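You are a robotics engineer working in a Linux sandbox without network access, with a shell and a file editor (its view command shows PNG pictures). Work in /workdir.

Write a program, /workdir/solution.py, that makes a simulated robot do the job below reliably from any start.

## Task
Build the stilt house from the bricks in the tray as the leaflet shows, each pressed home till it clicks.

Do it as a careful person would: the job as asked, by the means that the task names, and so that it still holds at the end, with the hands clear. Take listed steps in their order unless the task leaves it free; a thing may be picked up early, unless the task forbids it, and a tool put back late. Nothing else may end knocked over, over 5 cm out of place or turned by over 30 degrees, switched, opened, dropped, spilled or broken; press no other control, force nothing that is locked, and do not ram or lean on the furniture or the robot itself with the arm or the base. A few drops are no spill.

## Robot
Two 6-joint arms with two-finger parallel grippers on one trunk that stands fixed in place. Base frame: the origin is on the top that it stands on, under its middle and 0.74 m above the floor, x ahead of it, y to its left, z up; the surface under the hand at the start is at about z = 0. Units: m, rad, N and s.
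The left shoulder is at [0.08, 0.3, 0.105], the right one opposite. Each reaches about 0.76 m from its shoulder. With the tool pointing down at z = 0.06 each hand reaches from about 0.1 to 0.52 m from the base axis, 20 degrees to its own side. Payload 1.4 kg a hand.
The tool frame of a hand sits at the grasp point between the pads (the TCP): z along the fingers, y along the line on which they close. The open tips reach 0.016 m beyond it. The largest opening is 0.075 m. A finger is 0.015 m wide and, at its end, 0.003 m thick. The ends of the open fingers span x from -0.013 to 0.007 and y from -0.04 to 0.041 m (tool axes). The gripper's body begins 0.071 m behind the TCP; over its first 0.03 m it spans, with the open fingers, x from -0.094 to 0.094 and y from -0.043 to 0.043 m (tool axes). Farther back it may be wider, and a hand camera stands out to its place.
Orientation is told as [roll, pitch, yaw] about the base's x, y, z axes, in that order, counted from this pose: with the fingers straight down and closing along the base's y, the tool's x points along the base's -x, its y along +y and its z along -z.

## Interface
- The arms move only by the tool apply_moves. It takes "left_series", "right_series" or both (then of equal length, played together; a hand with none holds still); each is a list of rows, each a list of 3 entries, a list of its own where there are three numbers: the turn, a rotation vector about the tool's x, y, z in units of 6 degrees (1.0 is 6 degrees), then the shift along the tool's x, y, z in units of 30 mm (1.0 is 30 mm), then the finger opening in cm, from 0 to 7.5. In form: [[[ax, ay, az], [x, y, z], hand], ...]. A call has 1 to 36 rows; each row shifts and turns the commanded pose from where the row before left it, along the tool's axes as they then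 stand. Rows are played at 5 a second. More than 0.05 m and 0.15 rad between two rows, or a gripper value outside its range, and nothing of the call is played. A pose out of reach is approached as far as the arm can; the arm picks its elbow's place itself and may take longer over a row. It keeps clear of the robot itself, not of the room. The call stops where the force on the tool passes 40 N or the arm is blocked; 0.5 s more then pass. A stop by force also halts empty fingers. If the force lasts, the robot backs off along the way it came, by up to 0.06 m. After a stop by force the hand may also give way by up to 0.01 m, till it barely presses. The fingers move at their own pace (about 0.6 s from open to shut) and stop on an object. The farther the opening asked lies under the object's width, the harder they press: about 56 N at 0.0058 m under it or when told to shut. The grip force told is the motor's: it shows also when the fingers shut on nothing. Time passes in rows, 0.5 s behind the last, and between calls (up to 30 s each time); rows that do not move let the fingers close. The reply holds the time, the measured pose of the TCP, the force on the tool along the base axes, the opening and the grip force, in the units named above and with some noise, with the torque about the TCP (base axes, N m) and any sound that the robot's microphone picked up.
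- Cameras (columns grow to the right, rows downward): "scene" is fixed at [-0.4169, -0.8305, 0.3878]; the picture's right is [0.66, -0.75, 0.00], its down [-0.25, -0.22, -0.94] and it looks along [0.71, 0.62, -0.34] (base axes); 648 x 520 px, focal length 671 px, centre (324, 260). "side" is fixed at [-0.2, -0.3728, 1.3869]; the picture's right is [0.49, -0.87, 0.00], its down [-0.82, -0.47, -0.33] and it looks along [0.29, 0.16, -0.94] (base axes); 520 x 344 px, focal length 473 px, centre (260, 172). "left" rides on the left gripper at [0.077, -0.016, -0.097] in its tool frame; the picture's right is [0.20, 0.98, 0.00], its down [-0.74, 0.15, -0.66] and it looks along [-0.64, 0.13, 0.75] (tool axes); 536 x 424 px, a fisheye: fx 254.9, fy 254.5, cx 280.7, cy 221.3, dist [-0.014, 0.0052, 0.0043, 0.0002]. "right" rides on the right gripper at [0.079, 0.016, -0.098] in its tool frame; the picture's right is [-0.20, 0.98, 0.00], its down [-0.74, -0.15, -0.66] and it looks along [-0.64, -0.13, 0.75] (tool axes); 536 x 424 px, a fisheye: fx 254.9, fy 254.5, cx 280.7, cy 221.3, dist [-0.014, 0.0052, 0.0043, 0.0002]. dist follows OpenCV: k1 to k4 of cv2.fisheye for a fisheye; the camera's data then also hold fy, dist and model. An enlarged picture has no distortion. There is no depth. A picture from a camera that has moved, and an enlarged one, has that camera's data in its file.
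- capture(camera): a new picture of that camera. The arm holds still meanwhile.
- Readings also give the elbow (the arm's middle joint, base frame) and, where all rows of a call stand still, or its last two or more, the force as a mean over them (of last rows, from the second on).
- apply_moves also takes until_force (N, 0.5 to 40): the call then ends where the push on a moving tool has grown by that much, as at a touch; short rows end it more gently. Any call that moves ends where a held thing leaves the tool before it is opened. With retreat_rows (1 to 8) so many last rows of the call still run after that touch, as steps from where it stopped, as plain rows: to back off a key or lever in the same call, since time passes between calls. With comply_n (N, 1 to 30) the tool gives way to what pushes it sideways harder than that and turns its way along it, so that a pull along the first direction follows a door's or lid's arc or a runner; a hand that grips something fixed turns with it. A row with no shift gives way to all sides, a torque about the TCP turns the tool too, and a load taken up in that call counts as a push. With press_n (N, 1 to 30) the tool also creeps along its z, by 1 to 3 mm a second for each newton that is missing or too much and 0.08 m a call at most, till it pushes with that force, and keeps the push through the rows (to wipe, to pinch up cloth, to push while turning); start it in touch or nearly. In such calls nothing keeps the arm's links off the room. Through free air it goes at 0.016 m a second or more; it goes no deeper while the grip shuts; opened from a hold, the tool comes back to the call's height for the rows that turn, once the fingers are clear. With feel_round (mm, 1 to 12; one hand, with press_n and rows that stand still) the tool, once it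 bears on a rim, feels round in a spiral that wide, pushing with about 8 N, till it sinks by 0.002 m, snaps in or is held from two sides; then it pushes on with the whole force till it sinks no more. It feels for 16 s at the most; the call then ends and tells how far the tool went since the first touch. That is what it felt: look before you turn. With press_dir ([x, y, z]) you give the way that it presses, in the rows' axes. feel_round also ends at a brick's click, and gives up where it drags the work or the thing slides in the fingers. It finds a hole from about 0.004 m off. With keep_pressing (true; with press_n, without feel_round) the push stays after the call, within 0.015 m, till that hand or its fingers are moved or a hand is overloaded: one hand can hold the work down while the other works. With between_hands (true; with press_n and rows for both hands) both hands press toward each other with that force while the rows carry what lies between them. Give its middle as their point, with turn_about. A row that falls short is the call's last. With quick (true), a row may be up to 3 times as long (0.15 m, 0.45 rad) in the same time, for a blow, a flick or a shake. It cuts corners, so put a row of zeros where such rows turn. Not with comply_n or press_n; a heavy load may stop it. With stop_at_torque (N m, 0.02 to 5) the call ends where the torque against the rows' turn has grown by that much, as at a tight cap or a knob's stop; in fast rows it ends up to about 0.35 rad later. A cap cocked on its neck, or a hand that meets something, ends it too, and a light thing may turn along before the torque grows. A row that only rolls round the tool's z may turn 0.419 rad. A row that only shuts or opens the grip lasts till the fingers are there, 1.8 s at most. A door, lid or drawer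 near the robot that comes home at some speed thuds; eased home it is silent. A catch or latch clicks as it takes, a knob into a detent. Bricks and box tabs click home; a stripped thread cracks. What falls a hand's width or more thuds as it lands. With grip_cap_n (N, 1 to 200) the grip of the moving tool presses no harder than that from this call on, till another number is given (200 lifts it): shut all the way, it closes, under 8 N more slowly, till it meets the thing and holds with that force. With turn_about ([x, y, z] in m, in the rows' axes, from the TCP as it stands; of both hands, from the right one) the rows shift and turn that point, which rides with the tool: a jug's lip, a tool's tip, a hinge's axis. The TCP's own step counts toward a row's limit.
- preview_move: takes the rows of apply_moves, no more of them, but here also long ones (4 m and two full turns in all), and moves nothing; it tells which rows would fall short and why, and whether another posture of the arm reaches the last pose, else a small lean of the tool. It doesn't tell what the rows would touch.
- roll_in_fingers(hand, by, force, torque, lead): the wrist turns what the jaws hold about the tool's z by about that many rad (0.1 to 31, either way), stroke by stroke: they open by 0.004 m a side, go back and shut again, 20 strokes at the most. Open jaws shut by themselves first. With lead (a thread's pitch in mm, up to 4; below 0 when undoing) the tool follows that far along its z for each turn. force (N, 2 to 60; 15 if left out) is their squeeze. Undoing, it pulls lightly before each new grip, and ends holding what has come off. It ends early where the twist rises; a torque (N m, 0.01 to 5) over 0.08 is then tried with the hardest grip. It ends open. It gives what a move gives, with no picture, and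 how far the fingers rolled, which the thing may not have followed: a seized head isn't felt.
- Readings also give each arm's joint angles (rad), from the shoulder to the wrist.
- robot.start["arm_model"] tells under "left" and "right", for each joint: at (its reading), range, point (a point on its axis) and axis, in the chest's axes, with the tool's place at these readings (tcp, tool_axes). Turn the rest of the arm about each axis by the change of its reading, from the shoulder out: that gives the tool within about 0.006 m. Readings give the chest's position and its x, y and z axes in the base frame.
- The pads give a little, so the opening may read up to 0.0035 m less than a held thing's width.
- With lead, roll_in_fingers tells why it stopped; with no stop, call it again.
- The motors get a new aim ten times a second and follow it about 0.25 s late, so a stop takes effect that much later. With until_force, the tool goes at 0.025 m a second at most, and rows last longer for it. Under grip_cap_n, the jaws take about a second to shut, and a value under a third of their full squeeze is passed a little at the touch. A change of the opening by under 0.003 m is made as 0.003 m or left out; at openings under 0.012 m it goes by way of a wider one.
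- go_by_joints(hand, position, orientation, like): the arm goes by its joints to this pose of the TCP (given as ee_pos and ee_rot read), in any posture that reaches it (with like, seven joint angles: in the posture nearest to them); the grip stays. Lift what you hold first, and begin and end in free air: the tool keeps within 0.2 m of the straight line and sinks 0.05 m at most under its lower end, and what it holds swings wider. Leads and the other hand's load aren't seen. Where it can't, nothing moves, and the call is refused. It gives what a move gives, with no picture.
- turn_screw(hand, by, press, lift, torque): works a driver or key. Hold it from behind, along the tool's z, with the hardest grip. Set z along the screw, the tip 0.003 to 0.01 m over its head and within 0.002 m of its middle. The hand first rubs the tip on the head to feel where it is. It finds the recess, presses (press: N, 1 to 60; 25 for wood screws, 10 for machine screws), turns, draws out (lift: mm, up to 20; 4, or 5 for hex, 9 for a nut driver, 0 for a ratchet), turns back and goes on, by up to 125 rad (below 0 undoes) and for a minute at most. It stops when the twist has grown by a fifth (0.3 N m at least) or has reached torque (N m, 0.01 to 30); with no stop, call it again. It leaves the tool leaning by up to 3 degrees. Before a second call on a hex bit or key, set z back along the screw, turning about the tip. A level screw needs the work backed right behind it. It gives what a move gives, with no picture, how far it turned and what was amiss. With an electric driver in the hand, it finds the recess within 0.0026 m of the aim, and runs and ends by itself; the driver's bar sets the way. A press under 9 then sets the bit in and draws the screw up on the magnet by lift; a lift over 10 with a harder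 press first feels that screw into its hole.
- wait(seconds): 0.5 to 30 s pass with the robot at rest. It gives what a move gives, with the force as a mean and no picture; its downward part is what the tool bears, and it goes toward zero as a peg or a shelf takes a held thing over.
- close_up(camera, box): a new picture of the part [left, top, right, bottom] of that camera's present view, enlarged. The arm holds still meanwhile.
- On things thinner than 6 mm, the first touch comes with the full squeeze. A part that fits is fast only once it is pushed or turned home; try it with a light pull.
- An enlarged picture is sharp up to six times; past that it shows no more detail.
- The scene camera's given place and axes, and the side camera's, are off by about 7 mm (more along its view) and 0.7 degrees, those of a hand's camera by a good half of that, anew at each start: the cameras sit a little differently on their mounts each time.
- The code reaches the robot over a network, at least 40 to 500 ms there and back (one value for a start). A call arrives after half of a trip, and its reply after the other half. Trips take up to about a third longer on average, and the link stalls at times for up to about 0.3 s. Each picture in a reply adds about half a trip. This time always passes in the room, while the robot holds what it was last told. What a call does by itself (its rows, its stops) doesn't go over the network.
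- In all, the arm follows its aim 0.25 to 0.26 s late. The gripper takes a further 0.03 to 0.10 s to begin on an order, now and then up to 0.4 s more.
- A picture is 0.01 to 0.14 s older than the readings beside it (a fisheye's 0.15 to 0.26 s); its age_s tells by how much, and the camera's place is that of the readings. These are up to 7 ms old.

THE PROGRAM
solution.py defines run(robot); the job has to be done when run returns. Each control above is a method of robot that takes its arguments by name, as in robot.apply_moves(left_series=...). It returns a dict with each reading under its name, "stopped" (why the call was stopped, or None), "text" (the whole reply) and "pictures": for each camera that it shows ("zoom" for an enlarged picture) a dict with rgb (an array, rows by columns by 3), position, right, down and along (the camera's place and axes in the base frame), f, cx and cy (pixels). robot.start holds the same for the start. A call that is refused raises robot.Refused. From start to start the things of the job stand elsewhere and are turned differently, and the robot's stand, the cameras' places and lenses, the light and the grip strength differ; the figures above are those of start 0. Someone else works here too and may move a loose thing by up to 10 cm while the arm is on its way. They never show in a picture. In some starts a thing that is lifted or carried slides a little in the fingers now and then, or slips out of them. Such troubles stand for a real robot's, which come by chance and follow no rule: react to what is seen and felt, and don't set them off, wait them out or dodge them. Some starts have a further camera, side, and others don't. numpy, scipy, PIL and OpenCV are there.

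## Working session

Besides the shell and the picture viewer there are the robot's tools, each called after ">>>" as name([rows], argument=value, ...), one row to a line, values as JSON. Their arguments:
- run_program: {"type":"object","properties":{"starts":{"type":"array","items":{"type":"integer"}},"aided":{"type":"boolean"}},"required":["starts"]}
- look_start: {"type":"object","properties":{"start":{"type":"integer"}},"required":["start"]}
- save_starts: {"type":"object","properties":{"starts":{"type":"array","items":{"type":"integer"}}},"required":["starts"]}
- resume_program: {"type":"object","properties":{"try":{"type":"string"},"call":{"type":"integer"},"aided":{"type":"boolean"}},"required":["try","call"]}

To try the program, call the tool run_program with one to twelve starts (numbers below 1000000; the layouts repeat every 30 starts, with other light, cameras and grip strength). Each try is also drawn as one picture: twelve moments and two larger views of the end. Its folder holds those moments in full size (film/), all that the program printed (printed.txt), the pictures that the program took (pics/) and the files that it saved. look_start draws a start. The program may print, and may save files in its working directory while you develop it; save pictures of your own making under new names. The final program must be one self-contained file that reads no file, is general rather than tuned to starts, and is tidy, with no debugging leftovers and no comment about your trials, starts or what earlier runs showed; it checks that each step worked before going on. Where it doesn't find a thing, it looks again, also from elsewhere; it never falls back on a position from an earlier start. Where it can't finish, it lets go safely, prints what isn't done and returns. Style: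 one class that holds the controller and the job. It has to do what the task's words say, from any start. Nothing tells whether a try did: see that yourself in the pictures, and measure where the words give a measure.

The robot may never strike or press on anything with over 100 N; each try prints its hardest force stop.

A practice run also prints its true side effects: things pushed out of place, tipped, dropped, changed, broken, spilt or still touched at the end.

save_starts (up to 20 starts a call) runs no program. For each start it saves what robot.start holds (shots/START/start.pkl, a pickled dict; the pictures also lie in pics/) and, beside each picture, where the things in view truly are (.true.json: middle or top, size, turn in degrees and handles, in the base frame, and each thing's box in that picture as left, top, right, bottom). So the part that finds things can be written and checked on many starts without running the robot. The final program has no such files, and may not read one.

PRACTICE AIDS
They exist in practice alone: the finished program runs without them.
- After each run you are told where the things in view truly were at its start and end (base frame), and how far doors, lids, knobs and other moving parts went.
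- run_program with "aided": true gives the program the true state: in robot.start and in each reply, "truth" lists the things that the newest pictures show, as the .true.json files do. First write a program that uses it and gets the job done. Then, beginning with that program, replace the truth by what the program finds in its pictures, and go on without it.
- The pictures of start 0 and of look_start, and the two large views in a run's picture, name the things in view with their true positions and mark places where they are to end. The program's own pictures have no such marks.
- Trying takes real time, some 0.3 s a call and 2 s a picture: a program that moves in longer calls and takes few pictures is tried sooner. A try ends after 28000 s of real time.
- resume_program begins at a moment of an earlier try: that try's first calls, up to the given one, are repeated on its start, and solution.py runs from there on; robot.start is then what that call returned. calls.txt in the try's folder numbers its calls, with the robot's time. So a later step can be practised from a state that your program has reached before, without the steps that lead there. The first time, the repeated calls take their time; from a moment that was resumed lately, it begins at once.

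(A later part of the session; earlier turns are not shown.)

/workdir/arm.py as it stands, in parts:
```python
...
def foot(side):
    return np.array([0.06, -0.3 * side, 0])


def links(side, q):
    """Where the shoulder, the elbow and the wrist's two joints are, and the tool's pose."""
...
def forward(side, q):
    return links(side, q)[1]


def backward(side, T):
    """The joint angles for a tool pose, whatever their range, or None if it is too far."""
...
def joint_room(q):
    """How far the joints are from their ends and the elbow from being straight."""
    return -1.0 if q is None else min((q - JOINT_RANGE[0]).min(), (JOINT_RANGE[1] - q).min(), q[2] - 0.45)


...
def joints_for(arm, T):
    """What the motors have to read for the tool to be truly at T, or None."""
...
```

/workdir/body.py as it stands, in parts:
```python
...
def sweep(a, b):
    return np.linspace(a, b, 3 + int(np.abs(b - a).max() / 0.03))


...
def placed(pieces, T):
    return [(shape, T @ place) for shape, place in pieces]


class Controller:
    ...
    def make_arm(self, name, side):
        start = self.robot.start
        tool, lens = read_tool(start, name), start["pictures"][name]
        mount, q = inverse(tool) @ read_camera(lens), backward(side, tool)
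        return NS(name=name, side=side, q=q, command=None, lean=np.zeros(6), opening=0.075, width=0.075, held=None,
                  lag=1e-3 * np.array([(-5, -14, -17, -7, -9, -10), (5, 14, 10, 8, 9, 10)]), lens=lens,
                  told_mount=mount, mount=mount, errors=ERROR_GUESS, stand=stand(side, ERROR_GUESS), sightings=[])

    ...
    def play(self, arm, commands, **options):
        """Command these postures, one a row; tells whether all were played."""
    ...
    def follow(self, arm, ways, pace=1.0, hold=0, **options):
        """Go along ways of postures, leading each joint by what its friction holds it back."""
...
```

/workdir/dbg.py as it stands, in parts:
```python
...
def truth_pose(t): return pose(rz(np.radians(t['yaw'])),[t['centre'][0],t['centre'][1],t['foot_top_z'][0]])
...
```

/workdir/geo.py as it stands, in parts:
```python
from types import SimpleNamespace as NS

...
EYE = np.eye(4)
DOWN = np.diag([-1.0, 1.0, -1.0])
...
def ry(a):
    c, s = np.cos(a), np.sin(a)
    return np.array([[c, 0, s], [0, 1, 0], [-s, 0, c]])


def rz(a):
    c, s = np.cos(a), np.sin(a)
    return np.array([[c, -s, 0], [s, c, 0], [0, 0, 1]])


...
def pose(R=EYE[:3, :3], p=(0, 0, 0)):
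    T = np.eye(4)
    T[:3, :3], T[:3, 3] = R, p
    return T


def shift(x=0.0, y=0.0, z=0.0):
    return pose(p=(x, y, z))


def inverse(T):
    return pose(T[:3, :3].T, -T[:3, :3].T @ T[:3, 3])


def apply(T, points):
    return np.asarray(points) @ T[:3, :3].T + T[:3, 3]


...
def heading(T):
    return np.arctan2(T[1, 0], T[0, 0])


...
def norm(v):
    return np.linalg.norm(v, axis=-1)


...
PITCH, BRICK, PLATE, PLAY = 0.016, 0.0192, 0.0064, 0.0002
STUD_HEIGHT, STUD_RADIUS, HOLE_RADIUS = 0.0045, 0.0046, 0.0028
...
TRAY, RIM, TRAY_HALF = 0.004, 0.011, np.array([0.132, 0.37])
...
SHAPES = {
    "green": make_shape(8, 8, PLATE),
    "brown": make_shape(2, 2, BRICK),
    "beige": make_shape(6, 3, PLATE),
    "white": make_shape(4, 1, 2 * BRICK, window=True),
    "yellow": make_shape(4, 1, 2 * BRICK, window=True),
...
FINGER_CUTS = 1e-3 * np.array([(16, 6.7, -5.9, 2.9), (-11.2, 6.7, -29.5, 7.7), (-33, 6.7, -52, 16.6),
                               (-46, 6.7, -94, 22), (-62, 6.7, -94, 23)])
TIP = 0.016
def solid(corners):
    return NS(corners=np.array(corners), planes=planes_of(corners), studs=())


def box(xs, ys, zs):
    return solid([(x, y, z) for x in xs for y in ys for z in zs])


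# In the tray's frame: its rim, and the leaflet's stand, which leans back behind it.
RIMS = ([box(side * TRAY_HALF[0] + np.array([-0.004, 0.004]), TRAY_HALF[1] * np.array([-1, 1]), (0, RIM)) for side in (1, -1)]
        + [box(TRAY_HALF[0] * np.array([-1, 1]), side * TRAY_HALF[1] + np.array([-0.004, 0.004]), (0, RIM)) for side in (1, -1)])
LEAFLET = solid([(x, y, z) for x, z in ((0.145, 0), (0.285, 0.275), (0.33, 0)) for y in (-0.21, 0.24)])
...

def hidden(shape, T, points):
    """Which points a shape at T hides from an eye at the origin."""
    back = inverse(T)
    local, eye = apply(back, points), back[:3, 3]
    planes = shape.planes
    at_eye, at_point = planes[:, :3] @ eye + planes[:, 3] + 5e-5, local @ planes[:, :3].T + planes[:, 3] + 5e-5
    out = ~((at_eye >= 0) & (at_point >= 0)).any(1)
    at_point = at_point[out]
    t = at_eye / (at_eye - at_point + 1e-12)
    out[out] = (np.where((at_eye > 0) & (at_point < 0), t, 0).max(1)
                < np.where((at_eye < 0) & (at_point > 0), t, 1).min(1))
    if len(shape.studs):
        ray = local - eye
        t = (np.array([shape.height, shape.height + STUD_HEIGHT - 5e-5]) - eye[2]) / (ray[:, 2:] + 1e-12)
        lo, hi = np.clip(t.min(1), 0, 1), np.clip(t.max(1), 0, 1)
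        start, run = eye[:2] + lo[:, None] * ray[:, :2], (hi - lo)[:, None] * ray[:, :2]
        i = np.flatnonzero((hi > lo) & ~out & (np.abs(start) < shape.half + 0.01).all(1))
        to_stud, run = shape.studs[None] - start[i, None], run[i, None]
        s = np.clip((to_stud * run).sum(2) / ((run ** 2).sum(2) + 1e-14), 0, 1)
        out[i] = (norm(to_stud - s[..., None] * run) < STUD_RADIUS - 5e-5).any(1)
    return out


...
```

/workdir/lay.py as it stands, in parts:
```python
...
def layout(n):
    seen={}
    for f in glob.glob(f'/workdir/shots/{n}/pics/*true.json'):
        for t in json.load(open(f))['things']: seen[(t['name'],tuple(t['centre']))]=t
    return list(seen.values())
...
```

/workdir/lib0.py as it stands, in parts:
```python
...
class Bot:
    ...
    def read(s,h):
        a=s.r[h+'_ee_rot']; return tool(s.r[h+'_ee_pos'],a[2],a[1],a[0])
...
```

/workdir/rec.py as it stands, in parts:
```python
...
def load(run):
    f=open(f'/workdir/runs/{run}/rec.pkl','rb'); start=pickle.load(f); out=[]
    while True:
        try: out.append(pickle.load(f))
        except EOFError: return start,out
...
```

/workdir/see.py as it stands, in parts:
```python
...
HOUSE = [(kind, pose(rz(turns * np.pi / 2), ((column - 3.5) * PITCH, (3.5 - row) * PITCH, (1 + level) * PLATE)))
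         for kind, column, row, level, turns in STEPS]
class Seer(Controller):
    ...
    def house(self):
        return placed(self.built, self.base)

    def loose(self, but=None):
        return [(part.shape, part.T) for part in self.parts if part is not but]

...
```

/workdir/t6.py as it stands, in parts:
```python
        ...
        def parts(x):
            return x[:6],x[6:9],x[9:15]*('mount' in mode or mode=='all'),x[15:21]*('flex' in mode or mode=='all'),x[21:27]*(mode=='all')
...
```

View /workdir/v/a.png

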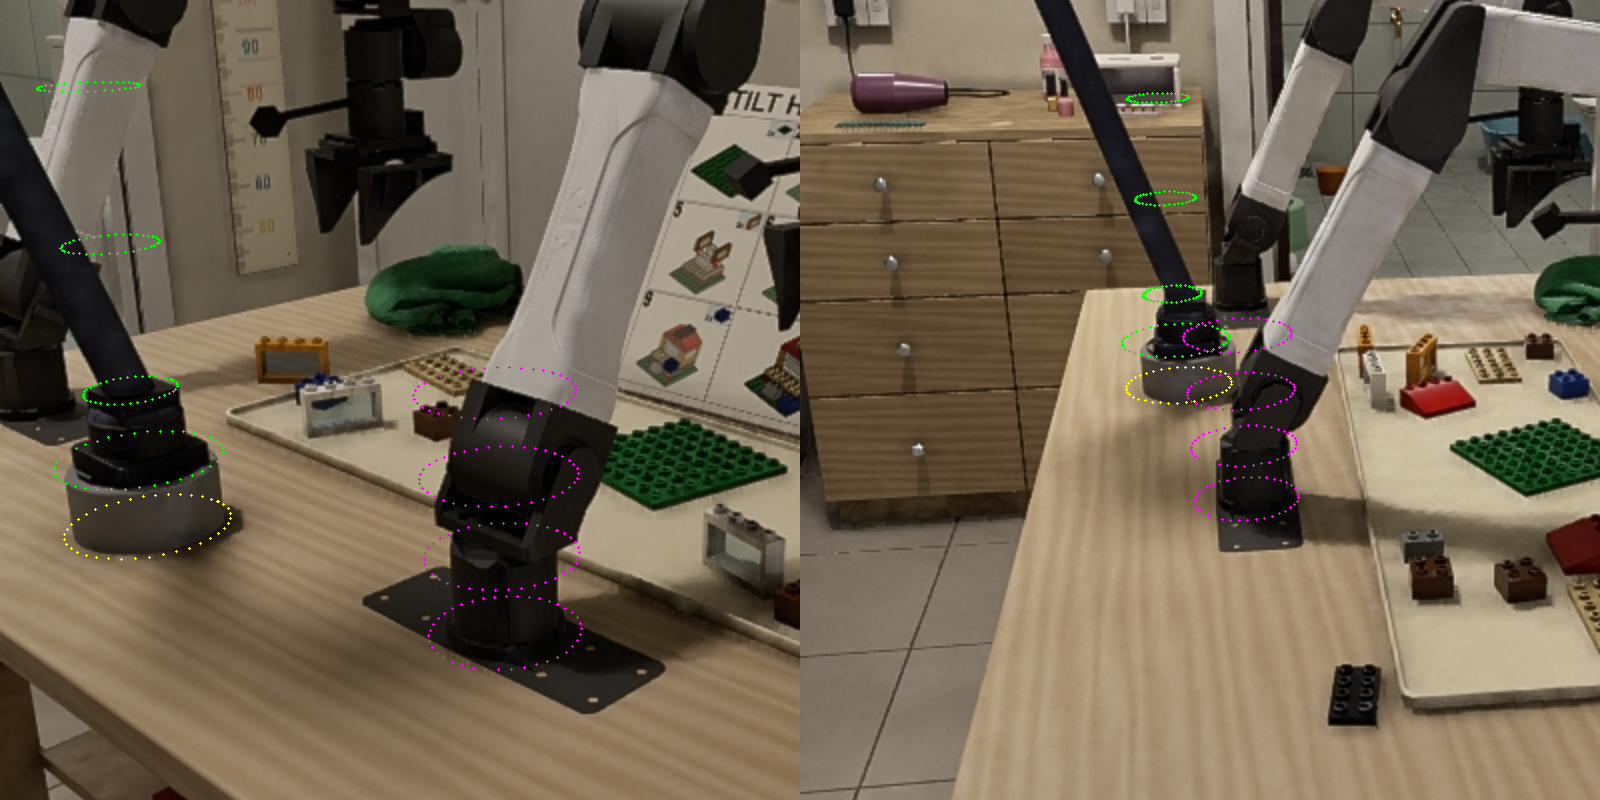

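```bash
cd /workdir && python3 - <<'E'
s=open('geo.py').read()
s=s.replace('''# In the tray's frame: its rim''','''def drum(x, y, radius, zs):
    return solid([(x + radius * np.cos(a), y + radius * np.sin(a), z) for a in np.arange(10) * np.pi / 5 for z in zs])


# The robot's pole and the feet of its arms.
ROBOT = [(shape, EYE) for shape in [drum(0, 0, 0.056, (0, 0.045)), drum(0, 0, 0.044, (0, 0.11)), drum(-0.02, 0, 0.04, (0, 0.3))]
         + [drum(0.06, y, 0.052, (0, 0.15)) for y in (-0.3, 0.3)]
         + [box((0.022, 0.098), (y - 0.102, y + 0.102), (0, 0.003)) for y in (-0.3, 0.3)]]
# In the tray's frame: its rim''')
s=s.replace('''def hidden(shape''','''def hand_points(side):
    """Points that stand for a hand: x, y, z in the tool frame, a radius, and the finger (1, -1 or 0) that carries each."""
    points = []
    for z in np.r_[np.arange(0.016, -0.015, -0.003), np.arange(-0.02, -0.063, -0.007)]:
        front, back, thick = (np.interp(-z, -FINGER_CUTS[:, 0], column) for column in FINGER_CUTS.T[1:])
        xs = np.linspace(back, front, int((front - back) / (0.003 + 0.15 * (TIP - z))) + 2)
        points += [(x, finger * y, z, 0.04 * max(0, -z), finger) for x in xs for y in (0, thick) for finger in (1, -1)]
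    points += [(x, y, -0.062, 0.01, 0) for x in np.linspace(-0.088, 0, 6) for y in np.linspace(-0.04, 0.04, 6)]
    points += [(x, y, -0.08, 0.016, 0) for x in (-0.08, -0.044, -0.008) for y in (-0.03, 0, 0.03)]
    points += [(0.081, 0.016 * side, -0.101, 0.023, 0), (0.05, 0.012 * side, -0.11, 0.012, 0), (0.025, 0.008 * side, -0.118, 0.012, 0)]
    return np.array(points + [(-0.044, 0, z, 0.045, 0) for z in (-0.115, -0.145, -0.175)])


def outline_points(shape):
    """Points with no radius on a shape's edges."""
    return np.pad(np.vstack([shape.corners, shape.edges[~shape.edges[:, 6:].any(1), :3][::4]]), ((0, 0), (0, 1)))


def clearance(balls, solids, enough=0.02):
    """How far balls (x, y, z, radius) stay from (shape, pose) solids, up to what is enough."""
    radii = balls[:, 3:]
    low, high, least = (balls[:, :3] - radii).min(0), (balls[:, :3] + radii).max(0), enough
    for shape, T in solids:
        corners = apply(T, shape.corners)
        start, end = corners.min(0) - least, corners.max(0) + least
        if least < -0.001 or (start > high).any() or (end < low).any():
            continue
        near = balls[((balls[:, :3] + radii > start) & (balls[:, :3] - radii < end)).all(1)]
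        if len(near):
            local = (near[:, :3] - T[:3, 3]) @ T[:3, :3]
            away = (local @ shape.planes[:, :3].T + shape.planes[:, 3]).max(1)
            if len(shape.studs):
                first, last = shape.studs[0], shape.studs[-1]
                stud = np.clip(first + np.round((local[:, :2] - first) / PITCH) * PITCH, first, last)
                above = np.abs(local[:, 2] - shape.height) - STUD_HEIGHT
                away = np.minimum(away, np.maximum(norm(local[:, :2] - stud) - STUD_RADIUS, above))
            least = min(least, (away - near[:, 3]).min())
    return least


def hidden(shape''')
open('geo.py','w').write(s)
s=open('body.py').read()
s=s.replace("told_mount=mount,","points=hand_points(side), told_mount=mount,")
open('body.py','w').write(s)
E
cat > plan.py <<'E'
from see import *

TABLE = box((-1, 2), (-2, 2), (-0.1, 0))
TRAY_FLOOR = box(*np.outer(TRAY_HALF, (-1, 1)), (0, TRAY))
CARRY = 0.058
SNUG = 0.0013


def hand_pose(point, low, turn, lean):
    """The tool's pose with its pads over a point and its tips at a height, leaning toward its camera."""
    R = rz(turn) @ ry(-lean) @ DOWN
    tip = np.r_[point[:2] + 0.005 * R[:2, 2], low + 0.0065 * abs(np.sin(lean))]
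    return pose(R, tip - TIP * R[:, 2])


def building_grips(kind):
    """The ways to hold a part while it is pressed home: the tool's pose in its frame, the width and a cost."""
    shape, grips = SHAPES[kind], []

    def add(across, x, low, cost, lean=0, width=None):
        for turn in (0, np.pi):
            T = hand_pose(np.array([x, 0]), low, turn + np.pi / 2 * (across == "x"), np.radians(lean))
            grips.append(NS(T=T, width=width or 2 * shape.half[int(across == "y")], cost=cost, on_studs=bool(width)))

    if kind in ("brown", "blue"):
        for across in "xy":
            add(across, 0, 0.008, 0)
            add(across, 0, 0.0065, 0.3, 25)
    elif kind == "grey":
        add("y", -0.003, 0.006, 0)
        add("y", -0.002, 0.006, 0.3, 25)
    elif kind == "red":
        add("y", 0.003, 0.003, 0)
    elif shape.window:
        for x in (0, 0.004, -0.004):
            add("y", x, shape.height - 0.01, 50 * abs(x))
        add("x", 0, shape.height - 0.012, 0.6)
    else:
        add("y", 0, 0.0015, 0)
        add("y", 0, PLATE + 0.0012, 1.5, width=2 * (shape.studs[-1, 1] + STUD_RADIUS))
    return grips


def carrying_grips(part):
    """The ways to take up a part as it lies, in the same form."""
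    shape, grips = part.shape, []
    centre, corners = apply(part.T, shape.centre), apply(part.T, shape.corners)
    floor, top = corners[:, 2].min(), corners[:, 2].max() - STUD_HEIGHT * (part.T[2, 2] > 0.9)
    low = floor + max(0.0015, (top - floor - 0.011) * (0.3 if shape.slope else 1))
    for axis in (0, 1):
        if abs(part.T[2, axis]) > 0.2 or shape.half[axis] > 0.033:
            continue
        turn = np.arctan2(part.T[1, axis], part.T[0, axis]) - np.pi / 2
        way = rz(turn)[:, 0]
        room = np.ptp(corners @ way) / 2 - 0.011
        for along in (a for a in (0, 0.005, -0.005, 0.018, -0.018, 0.034, -0.034) if abs(a) <= max(room, 0)):
            for lean in (0, 15, -15, 30, -25, 44):
                for flip in (0, np.pi):
                    T = hand_pose(centre + along * way, 0.0015 + floor if shape.slope and axis == 0 else low, turn + flip, np.radians(lean))
                    cost = 25 * abs(along) + abs(lean) / 40 + 0.3 * (shape.half[axis] > 0.03) + 0.5 * (shape.slope and axis == 0)
                    grips.append(NS(T=inverse(part.T) @ T, width=2 * shape.half[axis], cost=cost, on_studs=False))
    return sorted(grips, key=lambda grip: grip.cost)


def alike(shape, T):
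    """The poses of a shape that can't be told from T."""
    return [T @ pose(rz(2 * np.pi * k / shape.turns)) for k in range(shape.turns)]


class Planner(Seer):
    # ------------------------------------------------------------ planning

    def fixtures(self):
        return ROBOT + [(TABLE, EYE)] + [(shape, self.tray) for shape in RIMS + [TRAY_FLOOR, LEAFLET] if self.tray is not None]

    def balls(self, arm, q, opening, held=None):
        """Balls that stand for the hand, what it holds and the forearm at a posture of the motors."""
        joints, tool = links(arm.side, q + arm.offsets)
        points = arm.points[:, :4] + np.outer(arm.points[:, 4], (0, opening / 2, 0, 0))
        return np.c_[apply(arm.stand @ tool, points[:, :3]), points[:, 3]]

    def posture(self, arm, T, room=0.06):
        """The posture for a tool pose if the arm has room to spare there."""
        if joint_room(backward(arm.side, T)) > room - 0.2:
            q = joints_for(arm, T)
            if joint_room(q) > room:
                return q

    def hand_at(self, arm, T, opening):
        points = arm.points[:, :4] + np.outer(arm.points[:, 4], (0, opening / 2, 0, 0))
        return np.c_[apply(T, points[:, :3]), points[:, 3]]

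    def hover(self, T, arm, level=CARRY, lowest=None):
        """A tool pose raised till the fingertips or the lowest point given are at carrying height."""
        lowest = apply(T, (0, 0, TIP))[2] if lowest is None else lowest
        return shift(z=max(0.02, level - lowest)) @ T

    def reach(self, arm, T, width, solids, rise, gaps=(0.007, 0.005, 0.0035, 0.0025)):
        """How the hand can be at T round a thing of this width, coming from above: the opening and a cost, or None."""
        q = self.posture(arm, T)
        if q is None or self.posture(arm, shift(z=rise) @ T, 0.03) is None:
            return None
        if clearance(self.hand_at(arm, T, width), solids, 0.004) < 0.001:
            return None
        gaps = np.minimum(gaps, (0.075 - width) / 2)
        rooms = [clearance(self.hand_at(arm, T, width + 2 * g)[arm.points[:, 2] < TIP + 1], solids, 0.006) for g in gaps]
        walls = [s for s in solids if s[0] is not TABLE and s[0] is not TRAY_FLOOR]
        rooms = [min(g, clearance(self.hand_at(arm, T, width + 2 * g), walls, 0.006)) for g in gaps]
        best = int(np.argmax(rooms))
        if rooms[best] < SNUG:
            return None
        return NS(opening=width + 2 * gaps[best], cost=0.003 / rooms[best] + 0.08 / joint_room(q) + 0.15 * abs(q[5]))

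    def ways_in(self, arm, kind, place, built, base, others):
        """The grips with which an arm can set a part into its place, each with the part's pose there."""
        ways = []
        for grip in building_grips(kind):
            for T in alike(SHAPES[kind], place):
                tool = base @ T @ grip.T
                how = self.reach(arm, tool, grip.width, self.fixtures() + placed(built, base) + others, 0.025,
                                 (0.0017,) if grip.on_studs else (0.005, 0.0035, 0.002))
                if how:
                    hand = [(solid, tool) for solid in ()]
                    eye = inverse(tool @ arm.mount)
                    points = apply(eye @ base @ T, SHAPES[kind].corners)
                    blind = np.any([hidden(shape, eye @ P, points) for shape, P in placed(built, base)], 0).mean()
                    ways.append(NS(arm=arm, grip=grip, place=T, opening=how.opening, cost=grip.cost + how.cost + 4 * blind))
        return sorted(ways, key=lambda way: way.cost)

    def choose_front(self):
        """Turn the plan on the square base so that every step is within easy reach."""
        def cost(base):
            built, total = self.built[:1], 0
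            for kind, place in HOUSE:
                ways = self.ways_in(self.right, kind, place, built, base, [])
                total, built = total + (ways[0].cost if ways else 30), built + [(SHAPES[kind], place)]
            return total

        self.base = min(alike(SHAPES["green"], self.base), key=cost)

    def way_to_take(self, arm, part, grip, T=None):
        T = (part.T if T is None else T) @ grip.T
        gaps = (0.004, 0.003) if grip.on_studs else (0.007, 0.005, 0.0035, 0.0025)
        return self.reach(arm, T, grip.width, self.fixtures() + self.house() + self.loose(part), self.hover(T, arm)[2, 3] - T[2, 3], gaps)

    def plan_direct(self, parts, ways):
        """The best part to take and set in at once: the part, the way in and the opening for taking it."""
        plans = []
        for part in parts:
            for way in ways if part.T[2, 2] > 0.9 else ():
                how = self.way_to_take(way.arm, part, way.grip)
                if how:
                    plans.append(NS(part=part, arm=way.arm, grip=way.grip, way=way, opening=how.opening, cost=way.cost + how.cost))
        return min(plans, key=lambda plan: plan.cost, default=None)

    def free_spots(self, part):
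        """Level poses in and before the tray where a part has room, the roomiest and nearest first."""
        solids = ROBOT + [(shape, self.tray) for shape in RIMS + [LEAFLET]] + self.house() + self.loose(part)
        points = apply(self.tray, np.array([(x, y, 0) for x in np.arange(-0.25, 0.12, 0.02) for y in np.arange(-0.35, 0.36, 0.02)]))
        spots = []
        for point in points:
            point[2] = self.floor(point)
            room = clearance(np.array([np.r_[point[:2], point[2] + 0.002, 0]]), solids, 0.09)
            room = min(room, clearance(np.array([np.r_[point[:2], TRAY + 0.002, 0.025]]), self.house(), 0.09))
            if room > part.shape.half.min() + 0.008 and point[0] > 0.11:
                spots.append((norm(point - part.T[:3, 3]) * 2 - 20 * min(room - norm(part.shape.half), 0.02) + 0.3 * (point[2] == 0), point))
        return [point for _, point in sorted(spots, key=lambda spot: spot[0])], solids

    def plan_move(self, part, ways):
        """How to set a part down elsewhere, so that one of these ways in can take it from there."""
        takes = []
        for arm in self.arms:
            found = ((grip, self.way_to_take(arm, part, grip)) for grip in carrying_grips(part))
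            takes += [(arm, grip, how) for grip, how in islice(((g, h) for g, h in found if h), 8)]
        takes.sort(key=lambda take: take[1].cost + take[2].cost + 0.5 * (take[0] is self.left))
        spots, solids = self.free_spots(part) if takes else ([], [])
        outline, plans = outline_points(part.shape), []
        for point in spots:
            for turn in np.arange(0, 2 * np.pi, np.pi / 6):
                T = pose(rz(turn), point)
                usable_takes = [t for t in takes if joint_room(backward(t[0].side, T @ t[1].T)) > 0.05]
                if not usable_takes or ways and not any(joint_room(backward(w.arm.side, T @ w.grip.T)) > 0.1 for w in ways):
                    continue
                if clearance(np.c_[apply(T, outline[:, :3]), outline[:, 3]], solids) < 0.009:
                    continue
                after = [w.cost + h.cost for w in ways[:4] for h in [self.way_to_take(w.arm, part, w.grip, T)] if h] if ways else [0]
                for arm, grip, how in usable_takes if after else ():
                    there = self.way_to_take(arm, part, grip, T)
                    if there:
                        cost = grip.cost + how.cost + there.cost + min(after) + 0.5 * (arm is self.left)
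                        plans.append(NS(part=part, arm=arm, grip=grip, opening=how.opening, spot=T, release=there.opening, cost=cost))
                        break
            if len(plans) > 15:
                break
        return min(plans, key=lambda plan: plan.cost, default=None)
E
sed -i 's/^from types import SimpleNamespace as NS/from itertools import islice\nfrom types import SimpleNamespace as NS/' geo.py
cat > t18.py <<'E'
from plan import *; from lay import layout; from dbg import truth_pose
import pickle,time,sys
np.set_printoptions(precision=2,suppress=True,linewidth=200)
def world(n,C=Planner):
    c=C(NS(start=pickle.load(open(f'shots/{n}/start.pkl','rb')))); L=layout(n)
    for t in L:
        k=t['name'].split()[0]
        if k=='green': c.base=truth_pose(t)
        else:
            S=SHAPES[k]; T=truth_pose(t)
            if t['tilt']>5: T=pose(rz(np.radians(t['yaw'])),(*t['centre'][:2],0))@S.rests[2]
            c.parts.append(NS(kind=k,shape=S,T=T,score=1))
    # tray from the parts that stand in it
    P=np.vstack([apply(T,s.corners) for s,T in c.loose()+c.house() if T[2,3]>.002 and T[2,2]>.9]); Q=np.vstack([apply(T,s.corners) for s,T in c.loose() if T[2,3]<.002]+[np.array([[9,9,9.]])])
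    a=np.radians(45 if n==24 else 0); R=rz(a); l=P@R; q=Q@R; best=None
    for x in np.arange(l[:,0].max()-TRAY_HALF[0]+.003,l[:,0].min()+TRAY_HALF[0],.002):
        for y in np.arange(l[:,1].max()-TRAY_HALF[1]+.003,l[:,1].min()+TRAY_HALF[1],.002):
            m=min((TRAY_HALF-np.abs(l[:,:2]-(x,y))).min(),(np.abs(q[:,:2]-(x,y))-TRAY_HALF).max(1).min())
            if best is None or m>best[0]: best=(m,x,y)
    c.tray=pose(R)@shift(*best[1:]); c.margin=best[0]; return c
if __name__=='__main__':
  for n in map(int,sys.argv[1:]):
    c=world(n); t=time.process_time(); c.choose_front(); out=[]
    for kind,place in HOUSE:
        for _ in range(3):
            ways=c.ways_in(c.right,kind,place,c.built,c.base,c.loose()); parts=[p for p in c.parts if p.kind==kind]
            if not ways: out.append('NOWAY'); ways=c.ways_in(c.right,kind,place,c.built,c.base,[])
            d=c.plan_direct(parts,ways)
            if d: out.append('%s %.1f'%(kind[:3],d.cost)); c.parts=[p for p in c.parts if p is not d.part]; break
            m=min(filter(None,(c.plan_move(p,ways) for p in parts if p.T[2,2]>.9)),key=lambda m:m.cost,default=None)
            if not m: out.append(kind.upper()+'!'); break
            out.append(m.arm.name[0].upper()+'>'); m.part.T=m.spot
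        c.built.append((SHAPES[kind],place))
    print(n,'%.0fs m%.0f f%.0f'%(time.process_time()-t,c.margin*1e3,np.degrees(heading(c.base))),' '.join(out),flush=True)
E
python3 t18.py 0 1 2 3 4 5 6 7
```

```text
0 5s m14 f-13 bro 1.8 bro 1.9 bro 1.9 bro 1.9 bei 1.8 NOWAY R> NOWAY R> NOWAY R> whi 1.8 whi 1.8 yel 2.4 L> yel 2.6 red 1.6 red 2.3 bla 2.2 gre 7.4 blu 3.3
1 4s m13 f-120 bro 1.8 bro 1.8 bro 1.8 bro 1.9 bei 2.4 NOWAY R> NOWAY R> NOWAY R> whi 1.8 whi 2.0 yel 2.3 R> yel 2.6 red 1.9 red 1.8 bla 2.5 gre 3.2 blu 3.2
2 4s m12 f-2 bro 1.7 bro 1.9 bro 2.6 bro 2.7 bei 1.7 NOWAY R> NOWAY R> NOWAY R> whi 1.8 whi 1.9 yel 2.3 yel 2.4 red 1.7 red 2.2 bla 2.9 gre 8.3 blu 3.4
3 8s m6 f164 bro 1.7 bro 1.8 bro 2.0 L> bro 2.0 bei 1.6 NOWAY L> NOWAY L> NOWAY L> whi 1.8 whi 1.9 L> yel 2.7 R> yel 2.5 R> red 2.1 RED! bla 2.2 gre 7.8 R> blu 2.6
4 5s m15 f-175 bro 1.8 bro 1.8 bro 1.8 bro 1.8 bei 1.7 NOWAY R> NOWAY R> NOWAY R> whi 1.7 whi 1.7 yel 2.1 yel 2.5 red 1.7 R> red 1.7 bla 2.1 R> gre 2.9 blu 2.7
5 5s m17 f-17 bro 1.8 bro 1.8 bro 1.8 bro 1.8 bei 1.7 NOWAY R> NOWAY R> NOWAY R> whi 1.7 whi 1.9 yel 2.3 L> yel 2.5 red 1.7 red 2.3 bla 2.2 gre 3.1 blu 2.8
6 7s m7 f168 bro 1.8 bro 1.8 bro 2.0 L> bro 2.1 bei 1.8 NOWAY L> NOWAY L> NOWAY L> whi 1.8 whi 1.9 L> yel 2.9 L> yel 2.4 red 2.3 R> red 2.0 bla 2.2 gre 7.0 blu 2.4
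7 5s m9 f-160 bro 1.8 bro 1.8 bro 1.8 bro 2.6 bei 1.7 NOWAY R> NOWAY R> NOWAY R> whi 1.6 whi 1.6 yel 2.3 yel 2.5 red 2.0 red 1.7 bla 2.1 gre 3.2 blu 2.6
```

```bash
cd /workdir && sed -i 's/^SNUG = 0.0013/SNUG = 0.001/; s/add("y", -0.002, 0.006, 0.3, 25)/add("y", 0.002, 0.006, 0.3, 27)/; s/add(across, 0, 0.0065, 0.3, 25)/add(across, 0, 0.0065, 0.3, 27)/' plan.py && (python3 t18.py $(seq 0 14) > v/o1.txt & python3 t18.py $(seq 15 29) > v/o2.txt; wait; cat v/o1.txt v/o2.txt | sed 's/bro [12]\.[0-9] //g; s/whi [12]\.[0-9] //g;s/yel [12]\.[0-9] //g')
```

```text
0 4s m14 f-103 bei 1.8 R> bei 5.4 L> red 1.8 red 1.7 bla 2.2 R> gre 3.6 blu 2.8
1 4s m13 f-120 bei 2.4 R> bei 5.2 R> red 1.9 red 1.8 bla 2.5 gre 3.9 blu 2.8
2 4s m12 f-2 bei 1.7 R> bei 5.6 red 1.7 red 2.2 bla 2.9 gre 8.3 blu 3.0
3 7s m6 f164 L> bei 1.6 L> bei 5.3 L> R> red 4.1 R> red 2.0 bla 2.2 gre 7.8 R> blu 2.6
4 5s m15 f-175 bei 1.7 R> bei 5.4 red 1.7 R> red 1.7 bla 2.1 R> gre 3.5 blu 2.7
5 4s m17 f-107 bei 1.7 R> bei 5.3 L> red 1.8 red 1.8 bla 2.2 gre 3.6 blu 2.7
6 6s m7 f168 L> bei 1.8 L> bei 5.2 L> L> red 2.3 R> red 2.0 bla 2.2 gre 7.0 blu 2.4
7 4s m9 f-160 bei 1.7 R> bei 5.4 red 2.0 red 1.7 bla 2.1 gre 3.9 blu 2.6
8 3s m15 f-109 bei 1.6 bei 5.3 red 2.9 L> red 1.9 bla 2.1 gre 3.7 blu 2.9
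9 3s m9 f-157 bei 1.7 bei 5.3 red 1.9 red 1.6 bla 2.1 gre 5.1 blu 3.0
10 6s m11 f132 bei 1.6 L> bei 5.1 yel 3.9 red 2.0 R> red 1.8 bla 2.0 R> gre 7.1 R> blu 2.7
11 5s m7 f-121 L> bei 1.8 L> bei 5.4 yel 3.9 L> red 2.8 R> red 1.9 bla 3.4 gre 3.7 blu 5.4
12 5s m12 f-93 bei 3.2 L> bei 5.1 R> red 1.7 red 1.8 bla 2.0 R> gre 3.7 blu 2.7
13 8s m11 f-131 bei 1.9 L> bei 5.4 L> L> R> red 1.9 L> red 1.9 bla 2.4 gre 3.6 blu 2.8
14 6s m5 f-146 bei 1.7 L> bei 5.3 yel 3.8 L> red 1.7 R> red 1.8 bla 2.2 R> gre 3.7 blu 3.3
15 4s m7 f-78 bei 1.5 R> bei 5.1 L> red 1.8 red 1.9 bla 2.0 gre 3.6 blu 2.8
16 6s m5 f-76 L> bei 1.6 R> bei 5.1 R> red 2.7 R> red 1.8 bla 2.0 gre 3.4 L> blu 2.7
17 6s m9 f-147 bei 1.7 L> bei 5.3 yel 3.8 L> red 2.2 red 1.6 bla 2.2 R> gre 3.5 L> blu 3.0
18 6s m15 f-126 bei 1.7 L> bei 5.5 L> L> red 2.0 R> red 1.6 bla 2.1 gre 3.5 blu 2.8
19 5s m13 f-160 bei 1.7 R> bei 5.2 L> YELLOW! red 1.7 red 1.8 bla 2.5 gre 7.5 blu 2.5
20 7s m7 f-0 bei 1.7 L> bei 5.5 L> R> red 1.6 R> red 2.6 bla 2.3 gre 3.9 L> blu 2.8
21 5s m6 f-91 bei 1.6 R> bei 5.2 R> L> red 1.8 red 1.8 bla 2.0 gre 3.5 blu 2.7
22 6s m6 f-99 bei 1.6 R> bei 5.2 yel 3.8 L> R> red 1.9 R> red 1.9 bla 2.0 gre 3.7 blu 2.8
23 6s m4 f-95 bei 1.7 L> bei 5.3 R> yel 4.4 L> R> red 1.9 R> red 2.0 bla 2.4 R> gre 3.6 blu 3.0
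24 6s m15 f-141 BROWN! bei 1.9 BEIGE! red 1.8 R> red 1.9 R> bla 2.4 R> gre 3.9 blu 2.8
25 4s m15 f-12 bei 1.7 bei 5.4 R> red 1.7 red 2.1 bla 2.1 R> gre 4.4 blu 2.6
26 5s m6 f-112 bei 1.7 L> bei 5.4 L> R> red 1.9 red 1.9 BLACK! gre 3.4 blu 3.2
27 8s m7 f155 L> bei 1.7 BEIGE! L> L> R> red 1.8 L> red 2.0 bla 2.2 R> gre 7.0 L> blu 2.6
28 7s m13 f-143 L> bei 1.6 L> bei 5.3 L> R> red 1.9 R> red 1.8 bla 2.9 gre 4.5 blu 3.0
29 4s m10 f-108 bei 1.7 L> bei 5.2 yel 3.9 R> red 1.7 R> red 1.8 bla 2.2 gre 4.9 blu 2.8
```

```bash
cd /workdir && cat > t19.py <<'E'
from t18 import *
for n in (2,3,6,10,19,27):
    c=world(n); built=c.built+[(SHAPES[k],p) for k,p in HOUSE[:13]]; kind,place=HOUSE[13]
    for base in alike(SHAPES['green'],c.base):
        g=building_grips('grey')[3]; T=base@place@g.T; q=joints_for(c.right,T)
        cl=[round(1e3*clearance(c.hand_at(c.right,T,.036),s,.05),1) for s in(ROBOT,placed(built,base),[(LEAFLET,c.tray)])]
        print(n,'f %.0f'%np.degrees(heading(base)),q,'%.2f'%joint_room(q),cl,['%.1f'%w.cost for w in c.ways_in(c.right,kind,place,built,base,[])])
E
python3 t19.py
```

```text
2 f -92 [ 0.26 -0.55  2.61  0.62  1.7   0.26] 0.45 [np.float64(15.6), np.float64(1.4), 50.0] ['2.6']
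2 f -2 [-0.22  0.    2.19  1.05  1.11 -1.78] 0.28 [50.0, np.float64(1.4), 50.0] ['3.0', '6.3']
2 f 88 [ 0.1   0.43  1.69  1.5   1.51 -3.02] -0.96 [50.0, np.float64(1.4), np.float64(37.5)] ['6.2']
2 f 178 [0.48 0.16 2.03 1.21 1.97 2.13] -0.08 [50.0, np.float64(1.4), 50.0] ['6.3']
3 f 74 [ 0.38  0.74  1.18  1.61  1.28 -2.54] -0.48 [50.0, np.float64(1.4), np.float64(-7.2)] ['6.3']
3 f 164 [0.68 0.76 1.15 1.63 1.83 2.58] -0.53 [50.0, np.float64(1.4), 50.0] ['6.3']
3 f -106 [0.76 0.1  2.09 0.69 1.97 0.99] 0.85 [50.0, np.float64(1.4), 50.0] ['2.7']
3 f -16 [ 0.32  0.08  2.12  0.65  1.18 -0.91] 0.88 [50.0, np.float64(1.4), 50.0] ['2.7']
6 f 78 [ 0.37  0.84  1.02  1.69  1.31 -2.62] -0.56 [50.0, np.float64(1.4), np.float64(-46.2)] []
6 f 168 [0.67 0.79 1.1  1.63 1.86 2.5 ] -0.44 [50.0, np.float64(1.4), 50.0] ['6.3']
6 f -102 [0.71 0.11 2.09 0.63 1.93 0.86] 0.90 [50.0, np.float64(1.4), 50.0] ['2.6']
6 f -12 [ 0.29  0.16  2.02  0.71  1.15 -1.02] 0.82 [50.0, np.float64(1.4), 50.0] ['2.7']
10 f 132 [0.54 0.89 0.94 1.79 1.65 2.97] -0.91 [50.0, np.float64(1.4), np.float64(-6.0)] ['6.3']
10 f -138 [0.76 0.33 1.79 1.02 2.04 1.6 ] 0.46 [50.0, np.float64(1.4), 50.0] ['2.8', '6.4']
10 f -48 [ 0.42 -0.06  2.28  0.46  1.42 -0.28] 0.78 [50.0, np.float64(1.4), 50.0] ['2.6']
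10 f 42 [ 0.26  0.55  1.49  1.33  1.15 -2.09] -0.03 [50.0, np.float64(1.4), np.float64(25.5)] ['6.3']
19 f 20 [-0.29  0.1   2.1   1.25  1.2  -2.27] -0.21 [50.0, np.float64(1.4), 50.0] ['6.3']
19 f 110 [0.14 0.31 1.86 1.44 1.66 2.96] -0.90 [50.0, np.float64(1.4), np.float64(14.0)] ['6.2']
19 f -160 [ 0.49 -0.16  2.33  1.04  2.03  1.73] 0.33 [50.0, np.float64(1.4), 50.0] ['2.9', '6.4']
19 f -70 [-0.15 -0.69  2.65  0.75  1.35 -0.45] 0.40 [np.float64(-20.6), np.float64(1.4), 50.0] []
27 f -25 [ 0.44  0.01  2.2   0.54  1.27 -0.64] 0.86 [50.0, np.float64(1.4), 50.0] ['2.6']
27 f 65 [ 0.41  0.67  1.29  1.51  1.22 -2.35] -0.29 [50.0, np.float64(1.4), np.float64(-5.2)] ['6.3']
27 f 155 [0.71 0.84 1.02 1.73 1.75 2.76] -0.70 [50.0, np.float64(1.4), 50.0] ['6.3']
27 f -115 [0.85 0.21 1.96 0.83 2.02 1.26] 0.71 [50.0, np.float64(1.4), 50.0] ['2.7', '6.7']
```

```bash
cd /workdir && cat > t19.py <<'E'
from t18 import *
for n in (3,6,10,27,24):
    c=world(n)
    for base in alike(SHAPES['green'],c.base):
        built=c.built[:1]; out=[]
        for kind,place in HOUSE:
            w=c.ways_in(c.right,kind,place,built,base,[]); out.append(w[0].cost if w else 99); built=built+[(SHAPES[kind],place)]
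        print(n,'f %4.0f'%np.degrees(heading(base)),'r %.2f'%norm((base[:3,3]-foot(1))[:2]),np.round(out,1))
E
python3 t19.py
```

```text
3 f   74 r 0.35 [1.1 1.1 1.1 1.2 0.9 4.3 0.9 1.  1.7 1.5 1.  1.5 1.4 6.3 1.7]
3 f  164 r 0.35 [1.1 1.1 1.2 1.1 0.9 4.3 0.9 1.  1.8 1.4 1.  1.  1.4 6.3 1.6]
3 f -106 r 0.35 [ 1.2  1.1  1.1  1.1  0.9  4.3  1.1  1.   1.6  1.7  1.3  1.1 99.   2.7  2.1]
3 f  -16 r 0.35 [ 1.1  1.2  1.1  1.1  0.9  4.3  1.1  1.   1.4  1.9  1.1  1.8 99.   2.7  2.1]
6 f   78 r 0.36 [ 1.1  1.1  1.1  1.2  0.9  4.3  0.9  1.   1.7  1.5  1.   1.6  1.5 99.  99. ]
6 f  168 r 0.36 [1.1 1.1 1.2 1.1 0.9 4.3 0.9 1.  1.8 1.4 1.1 1.  1.5 6.3 1.6]
6 f -102 r 0.36 [ 1.2  1.2  1.2  1.1  0.9  4.3  1.2  1.  99.   1.7 99.   1.1 99.   2.6  2.1]
6 f  -12 r 0.36 [ 1.1  1.2  1.1  1.1  0.9  4.4  1.2  1.   1.5  2.   1.1 99.  99.   2.7  2.1]
10 f  132 r 0.35 [1.1 1.  1.1 1.1 0.8 4.2 1.  1.  1.7 1.3 1.  1.  1.4 6.3 1.6]
10 f -138 r 0.35 [ 1.2  1.1  1.1  1.   1.   4.4  1.   0.9  1.6  1.7 99.   1.   1.6  2.8  1.7]
10 f  -48 r 0.35 [ 1.1  1.4  1.   1.1  0.8  4.3  1.2  1.   1.5  1.9  1.1  1.2 99.   2.6  2. ]
10 f   42 r 0.35 [ 1.   1.1  1.1  1.1  0.9  4.4  0.9  0.9  1.5  1.6  0.9  1.6  1.5  6.3 99. ]
27 f  -25 r 0.35 [ 1.1  1.2  1.1  1.1  0.9  4.3  1.2  1.   1.4  1.9  1.1  1.7 99.   2.6  2.1]
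27 f   65 r 0.35 [ 1.1  1.1  1.1  1.1  0.9  4.4  0.9  1.   1.7  1.5  0.9  1.6  1.5  6.3 99. ]
27 f  155 r 0.35 [1.1 1.1 1.1 1.1 0.9 4.3 0.9 1.  1.7 1.4 1.  1.  1.4 6.3 1.6]
27 f -115 r 0.35 [ 1.2  1.1  1.1  1.1  1.   4.3  1.1  1.   1.6  1.7 99.   1.   1.6  2.7  2.1]
24 f   39 r 0.34 [1.  1.1 1.  1.1 1.  4.4 0.9 0.9 1.5 1.5 0.9 1.5 1.5 6.3 1.7]
24 f  129 r 0.34 [1.  1.  1.1 1.  0.8 4.2 1.  1.  1.6 1.3 1.  1.  1.3 6.2 1.6]
24 f -141 r 0.34 [1.1 1.1 1.1 1.  1.  4.3 0.9 0.9 1.6 1.6 1.1 0.9 1.5 2.9 1.7]
24 f  -51 r 0.34 [ 1.1  1.1  1.   1.1  0.8  4.3  1.1  1.   1.4  1.8  1.1  1.1 99.   2.6  2. ]
```

```bash
cd /workdir && cat > exp4.py <<'E'
import sys; sys.path.insert(0,'/workdir')
from body import *; from dev import *
def run(robot):
    try: go(Rec(robot))
    except Exception: log(traceback.format_exc())
def polar(a,az,r,z,pitch=0,yaw=0):
    az=a.side*np.radians(az)
    return pose(rz(az+a.side*np.radians(yaw))@ry(-np.radians(pitch))@DOWN,foot(a.side)+rz(az)@[r,0,z])
def go(robot):
    c=Controller(robot); a=c.right; rng=np.random.default_rng(1); out=[]
    W=np.array([.022,0,0,0,.04,.045])
    for pi,p in enumerate([(-10,.24,.09,0,0),(10,.32,.09,0,80),(0,.3,.11,0,-20)]):
        T0=polar(a,*p); c.follow(a,[sweep(a.q,backward(1,shift(z=.02)@T0))])
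        for vi,(rise,fr) in enumerate([(.012,[.45,.75,.92,1]),(.025,[.3,.6,.82,.95,1]),(.02,[.12,.25,.37,.5,.62,.74,.84,.92,.97,1]),(.02,[.35,.6,.75,.85,.91,.95,.975,.99,1]),(.02,[.33,.67,1])]):
            for k in range(5):
                T=shift(*rng.normal(0,.001,3))@T0; q=backward(1,T); top=backward(1,shift(z=rise)@T)
                w=W*(1 if pi!=1 else -1); via=top+w
                c.follow(a,[sweep(a.q,via)],pace=.6)
                lean=np.where(q>via,a.lag[1],a.lag[0]); cmds=[via+.7*lean]
                for f in fr: cmds.append(backward(1,shift(z=rise*(1-f))@T)+w*(1-min(1,f*1.15))+lean)
                c.play(a,cmds+cmds[-1:]); a.lean=lean
                out.append((pi,vi,q,via,a.q.copy(),lean)); log(pi,vi,(a.q-q)*1e3,gap(T,forward(1,a.q))*1e3,(q-via)*1e3)
    pickle.dump(out,open('out.pkl','wb'))
E
cp exp4.py solution.py; python3 -c "
from body import *
q=backward(1,pose(DOWN,(.36,-.3,.09))); print(gap(forward(1,q),forward(1,q+[.022,0,0,0,.04,.045]))*1e3)"
```

```text
[39.97843819 -1.33977891 22.9969332  -0.07472085  1.92910045 -0.0538701 ]
```

>>> run_program(starts=[0,1,9])

```text
start 0: the program ran to its end; ended at 267 s after 154 calls; force stops 0; side effects: none; picture: runs/013_start0/film.png
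truly, at the start (base frame, m): green base plate middle [0.324, -0.205, 0.009], turned 77.0 degrees; brown two-by-two brick middle [0.226, -0.62, 0.012], turned 90.0 degrees; brown two-by-two brick middle [0.189, -0.429, 0.016], turned -92.0 degrees; brown two-by-two brick middle [0.252, -0.016, 0.016], turned 84.0 degrees; brown two-by-two brick middle [0.252, -0.554, 0.016], turned -5.0 degrees; beige three-by-six building plate middle [0.317, -0.492, 0.009], turned 92.0 degrees; beige three-by-six building plate middle [0.353, 0.087, 0.009], turned 78.0 degrees; white one-by-four window frame middle [0.203, 0.049, 0.025], turned 159.0 degrees; white one-by-four window frame middle [0.205, -0.365, 0.025], turned -104.0 degrees; yellow one-by-four window frame middle [0.259, 0.198, 0.021], turned -50.0 degrees; yellow one-by-four window frame middle [0.387, -0.014, 0.025], turned 72.0 degrees; red three-by-four sloped brick middle [0.318, -0.387, 0.016], turned -177.0 degrees; red three-by-four sloped brick middle [0.318, -0.038, 0.016], turned 3.0 degrees; black two-by-four building plate middle [0.081, -0.537, 0.005], turned -162.0 degrees; grey two-by-two sloped brick middle [0.377, -0.525, 0.016], turned 14.0 degrees; blue two-by-two brick middle [0.233, 0.12, 0.016], turned 104.0 degrees
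truly, at the end (base frame, m): green base plate middle [0.324, -0.205, 0.009], turned 77.0 degrees; brown two-by-two brick middle [0.226, -0.62, 0.012], turned 90.0 degrees; brown two-by-two brick middle [0.189, -0.429, 0.016], turned -92.0 degrees; brown two-by-two brick middle [0.252, -0.016, 0.016], turned 84.0 degrees; brown two-by-two brick middle [0.252, -0.554, 0.016], turned -5.0 degrees; beige three-by-six building plate middle [0.317, -0.492, 0.009], turned 92.0 degrees; beige three-by-six building plate middle [0.353, 0.087, 0.009], turned 78.0 degrees; white one-by-four window frame middle [0.203, 0.049, 0.025], turned 159.0 degrees; white one-by-four window frame middle [0.205, -0.365, 0.025], turned -104.0 degrees; yellow one-by-four window frame middle [0.259, 0.198, 0.021], turned -50.0 degrees; yellow one-by-four window frame middle [0.387, -0.014, 0.025], turned 72.0 degrees; red three-by-four sloped brick middle [0.318, -0.387, 0.016], turned -177.0 degrees; red three-by-four sloped brick middle [0.318, -0.038, 0.016], turned 3.0 degrees; black two-by-four building plate middle [0.081, -0.537, 0.005], turned -162.0 degrees; grey two-by-two sloped brick middle [0.377, -0.525, 0.016], turned 14.0 degrees; blue two-by-two brick middle [0.233, 0.12, 0.016], turned 104.0 degrees

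start 1: the program ran to its end; ended at 265 s after 154 calls; force stops 0; side effects: none; picture: runs/013_start1/film.png
truly, at the start (base frame, m): green base plate middle [0.365, -0.223, 0.009], turned 150.0 degrees; brown two-by-two brick middle [0.303, -0.573, 0.016], turned 92.0 degrees; brown two-by-two brick middle [0.239, -0.479, 0.016], turned -92.0 degrees; brown two-by-two brick middle [0.341, -0.101, 0.016], turned 39.0 degrees; brown two-by-two brick middle [0.3, -0.422, 0.016], turned 92.0 degrees; beige three-by-six building plate middle [0.367, -0.542, 0.009], turned 92.0 degrees; beige three-by-six building plate middle [0.37, 0.021, 0.009], turned -89.0 degrees; white one-by-four window frame middle [0.089, -0.046, 0.021], turned -154.0 degrees; white one-by-four window frame middle [0.434, -0.53, 0.025], turned 52.0 degrees; yellow one-by-four window frame middle [0.35, 0.138, 0.021], turned 56.0 degrees; yellow one-by-four window frame middle [0.231, 0.038, 0.025], turned 87.0 degrees; red three-by-four sloped brick middle [0.368, -0.437, 0.016], turned -177.0 degrees; red three-by-four sloped brick middle [0.292, -0.018, 0.016], turned 102.0 degrees; black two-by-four building plate middle [0.24, -0.557, 0.009], turned 88.0 degrees; grey two-by-two sloped brick middle [0.239, -0.418, 0.016], turned 91.0 degrees; blue two-by-two brick middle [0.428, -0.014, 0.016], turned -78.0 degrees
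truly, at the end (base frame, m): green base plate middle [0.365, -0.223, 0.009], turned 150.0 degrees; brown two-by-two brick middle [0.303, -0.573, 0.016], turned 92.0 degrees; brown two-by-two brick middle [0.239, -0.479, 0.016], turned -92.0 degrees; brown two-by-two brick middle [0.341, -0.101, 0.016], turned 39.0 degrees; brown two-by-two brick middle [0.3, -0.422, 0.016], turned 92.0 degrees; beige three-by-six building plate middle [0.367, -0.542, 0.009], turned 92.0 degrees; beige three-by-six building plate middle [0.37, 0.021, 0.009], turned -89.0 degrees; white one-by-four window frame middle [0.089, -0.046, 0.021], turned -154.0 degrees; white one-by-four window frame middle [0.434, -0.53, 0.025], turned 52.0 degrees; yellow one-by-four window frame middle [0.35, 0.138, 0.021], turned 56.0 degrees; yellow one-by-four window frame middle [0.231, 0.038, 0.025], turned 87.0 degrees; red three-by-four sloped brick middle [0.368, -0.437, 0.016], turned -177.0 degrees; red three-by-four sloped brick middle [0.292, -0.018, 0.016], turned 102.0 degrees; black two-by-four building plate middle [0.24, -0.557, 0.009], turned 88.0 degrees; grey two-by-two sloped brick middle [0.239, -0.418, 0.016], turned 91.0 degrees; blue two-by-two brick middle [0.428, -0.014, 0.016], turned -78.0 degrees

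start 9: the program ran to its end; ended at 277 s after 154 calls; force stops 0; side effects: none; picture: runs/013_start9/film.png
truly, at the start (base frame, m): green base plate middle [0.328, -0.254, 0.009], turned 113.0 degrees; brown two-by-two brick middle [0.253, -0.508, 0.016], turned 99.0 degrees; brown two-by-two brick middle [0.186, -0.494, 0.016], turned -93.0 degrees; brown two-by-two brick middle [0.39, 0.042, 0.016], turned 81.0 degrees; brown two-by-two brick middle [0.388, -0.509, 0.016], turned 165.0 degrees; beige three-by-six building plate middle [0.313, -0.559, 0.009], turned 91.0 degrees; beige three-by-six building plate middle [0.329, 0.003, 0.009], turned -91.0 degrees; white one-by-four window frame middle [0.19, -0.069, 0.025], turned -89.0 degrees; white one-by-four window frame middle [0.365, -0.617, 0.025], turned -83.0 degrees; yellow one-by-four window frame middle [0.247, -0.014, 0.025], turned -116.0 degrees; yellow one-by-four window frame middle [0.19, 0.023, 0.025], turned 86.0 degrees; red three-by-four sloped brick middle [0.317, -0.455, 0.016], turned -179.0 degrees; red three-by-four sloped brick middle [0.251, -0.103, 0.016], turned -63.0 degrees; black two-by-four building plate middle [0.114, -0.633, 0.005], turned 80.0 degrees; grey two-by-two sloped brick middle [0.187, -0.433, 0.016], turned 90.0 degrees; blue two-by-two brick middle [0.394, -0.085, 0.016], turned -76.0 degrees
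truly, at the end (base frame, m): green base plate middle [0.328, -0.254, 0.009], turned 113.0 degrees; brown two-by-two brick middle [0.253, -0.508, 0.016], turned 99.0 degrees; brown two-by-two brick middle [0.186, -0.494, 0.016], turned -93.0 degrees; brown two-by-two brick middle [0.39, 0.042, 0.016], turned 81.0 degrees; brown two-by-two brick middle [0.388, -0.509, 0.016], turned 165.0 degrees; beige three-by-six building plate middle [0.313, -0.559, 0.009], turned 91.0 degrees; beige three-by-six building plate middle [0.329, 0.003, 0.009], turned -91.0 degrees; white one-by-four window frame middle [0.19, -0.069, 0.025], turned -89.0 degrees; white one-by-four window frame middle [0.365, -0.617, 0.025], turned -83.0 degrees; yellow one-by-four window frame middle [0.247, -0.014, 0.025], turned -116.0 degrees; yellow one-by-four window frame middle [0.19, 0.023, 0.025], turned 86.0 degrees; red three-by-four sloped brick middle [0.317, -0.455, 0.016], turned -179.0 degrees; red three-by-four sloped brick middle [0.251, -0.103, 0.016], turned -63.0 degrees; black two-by-four building plate middle [0.114, -0.633, 0.005], turned 80.0 degrees; grey two-by-two sloped brick middle [0.187, -0.433, 0.016], turned 90.0 degrees; blue two-by-two brick middle [0.394, -0.085, 0.016], turned -76.0 degrees
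```

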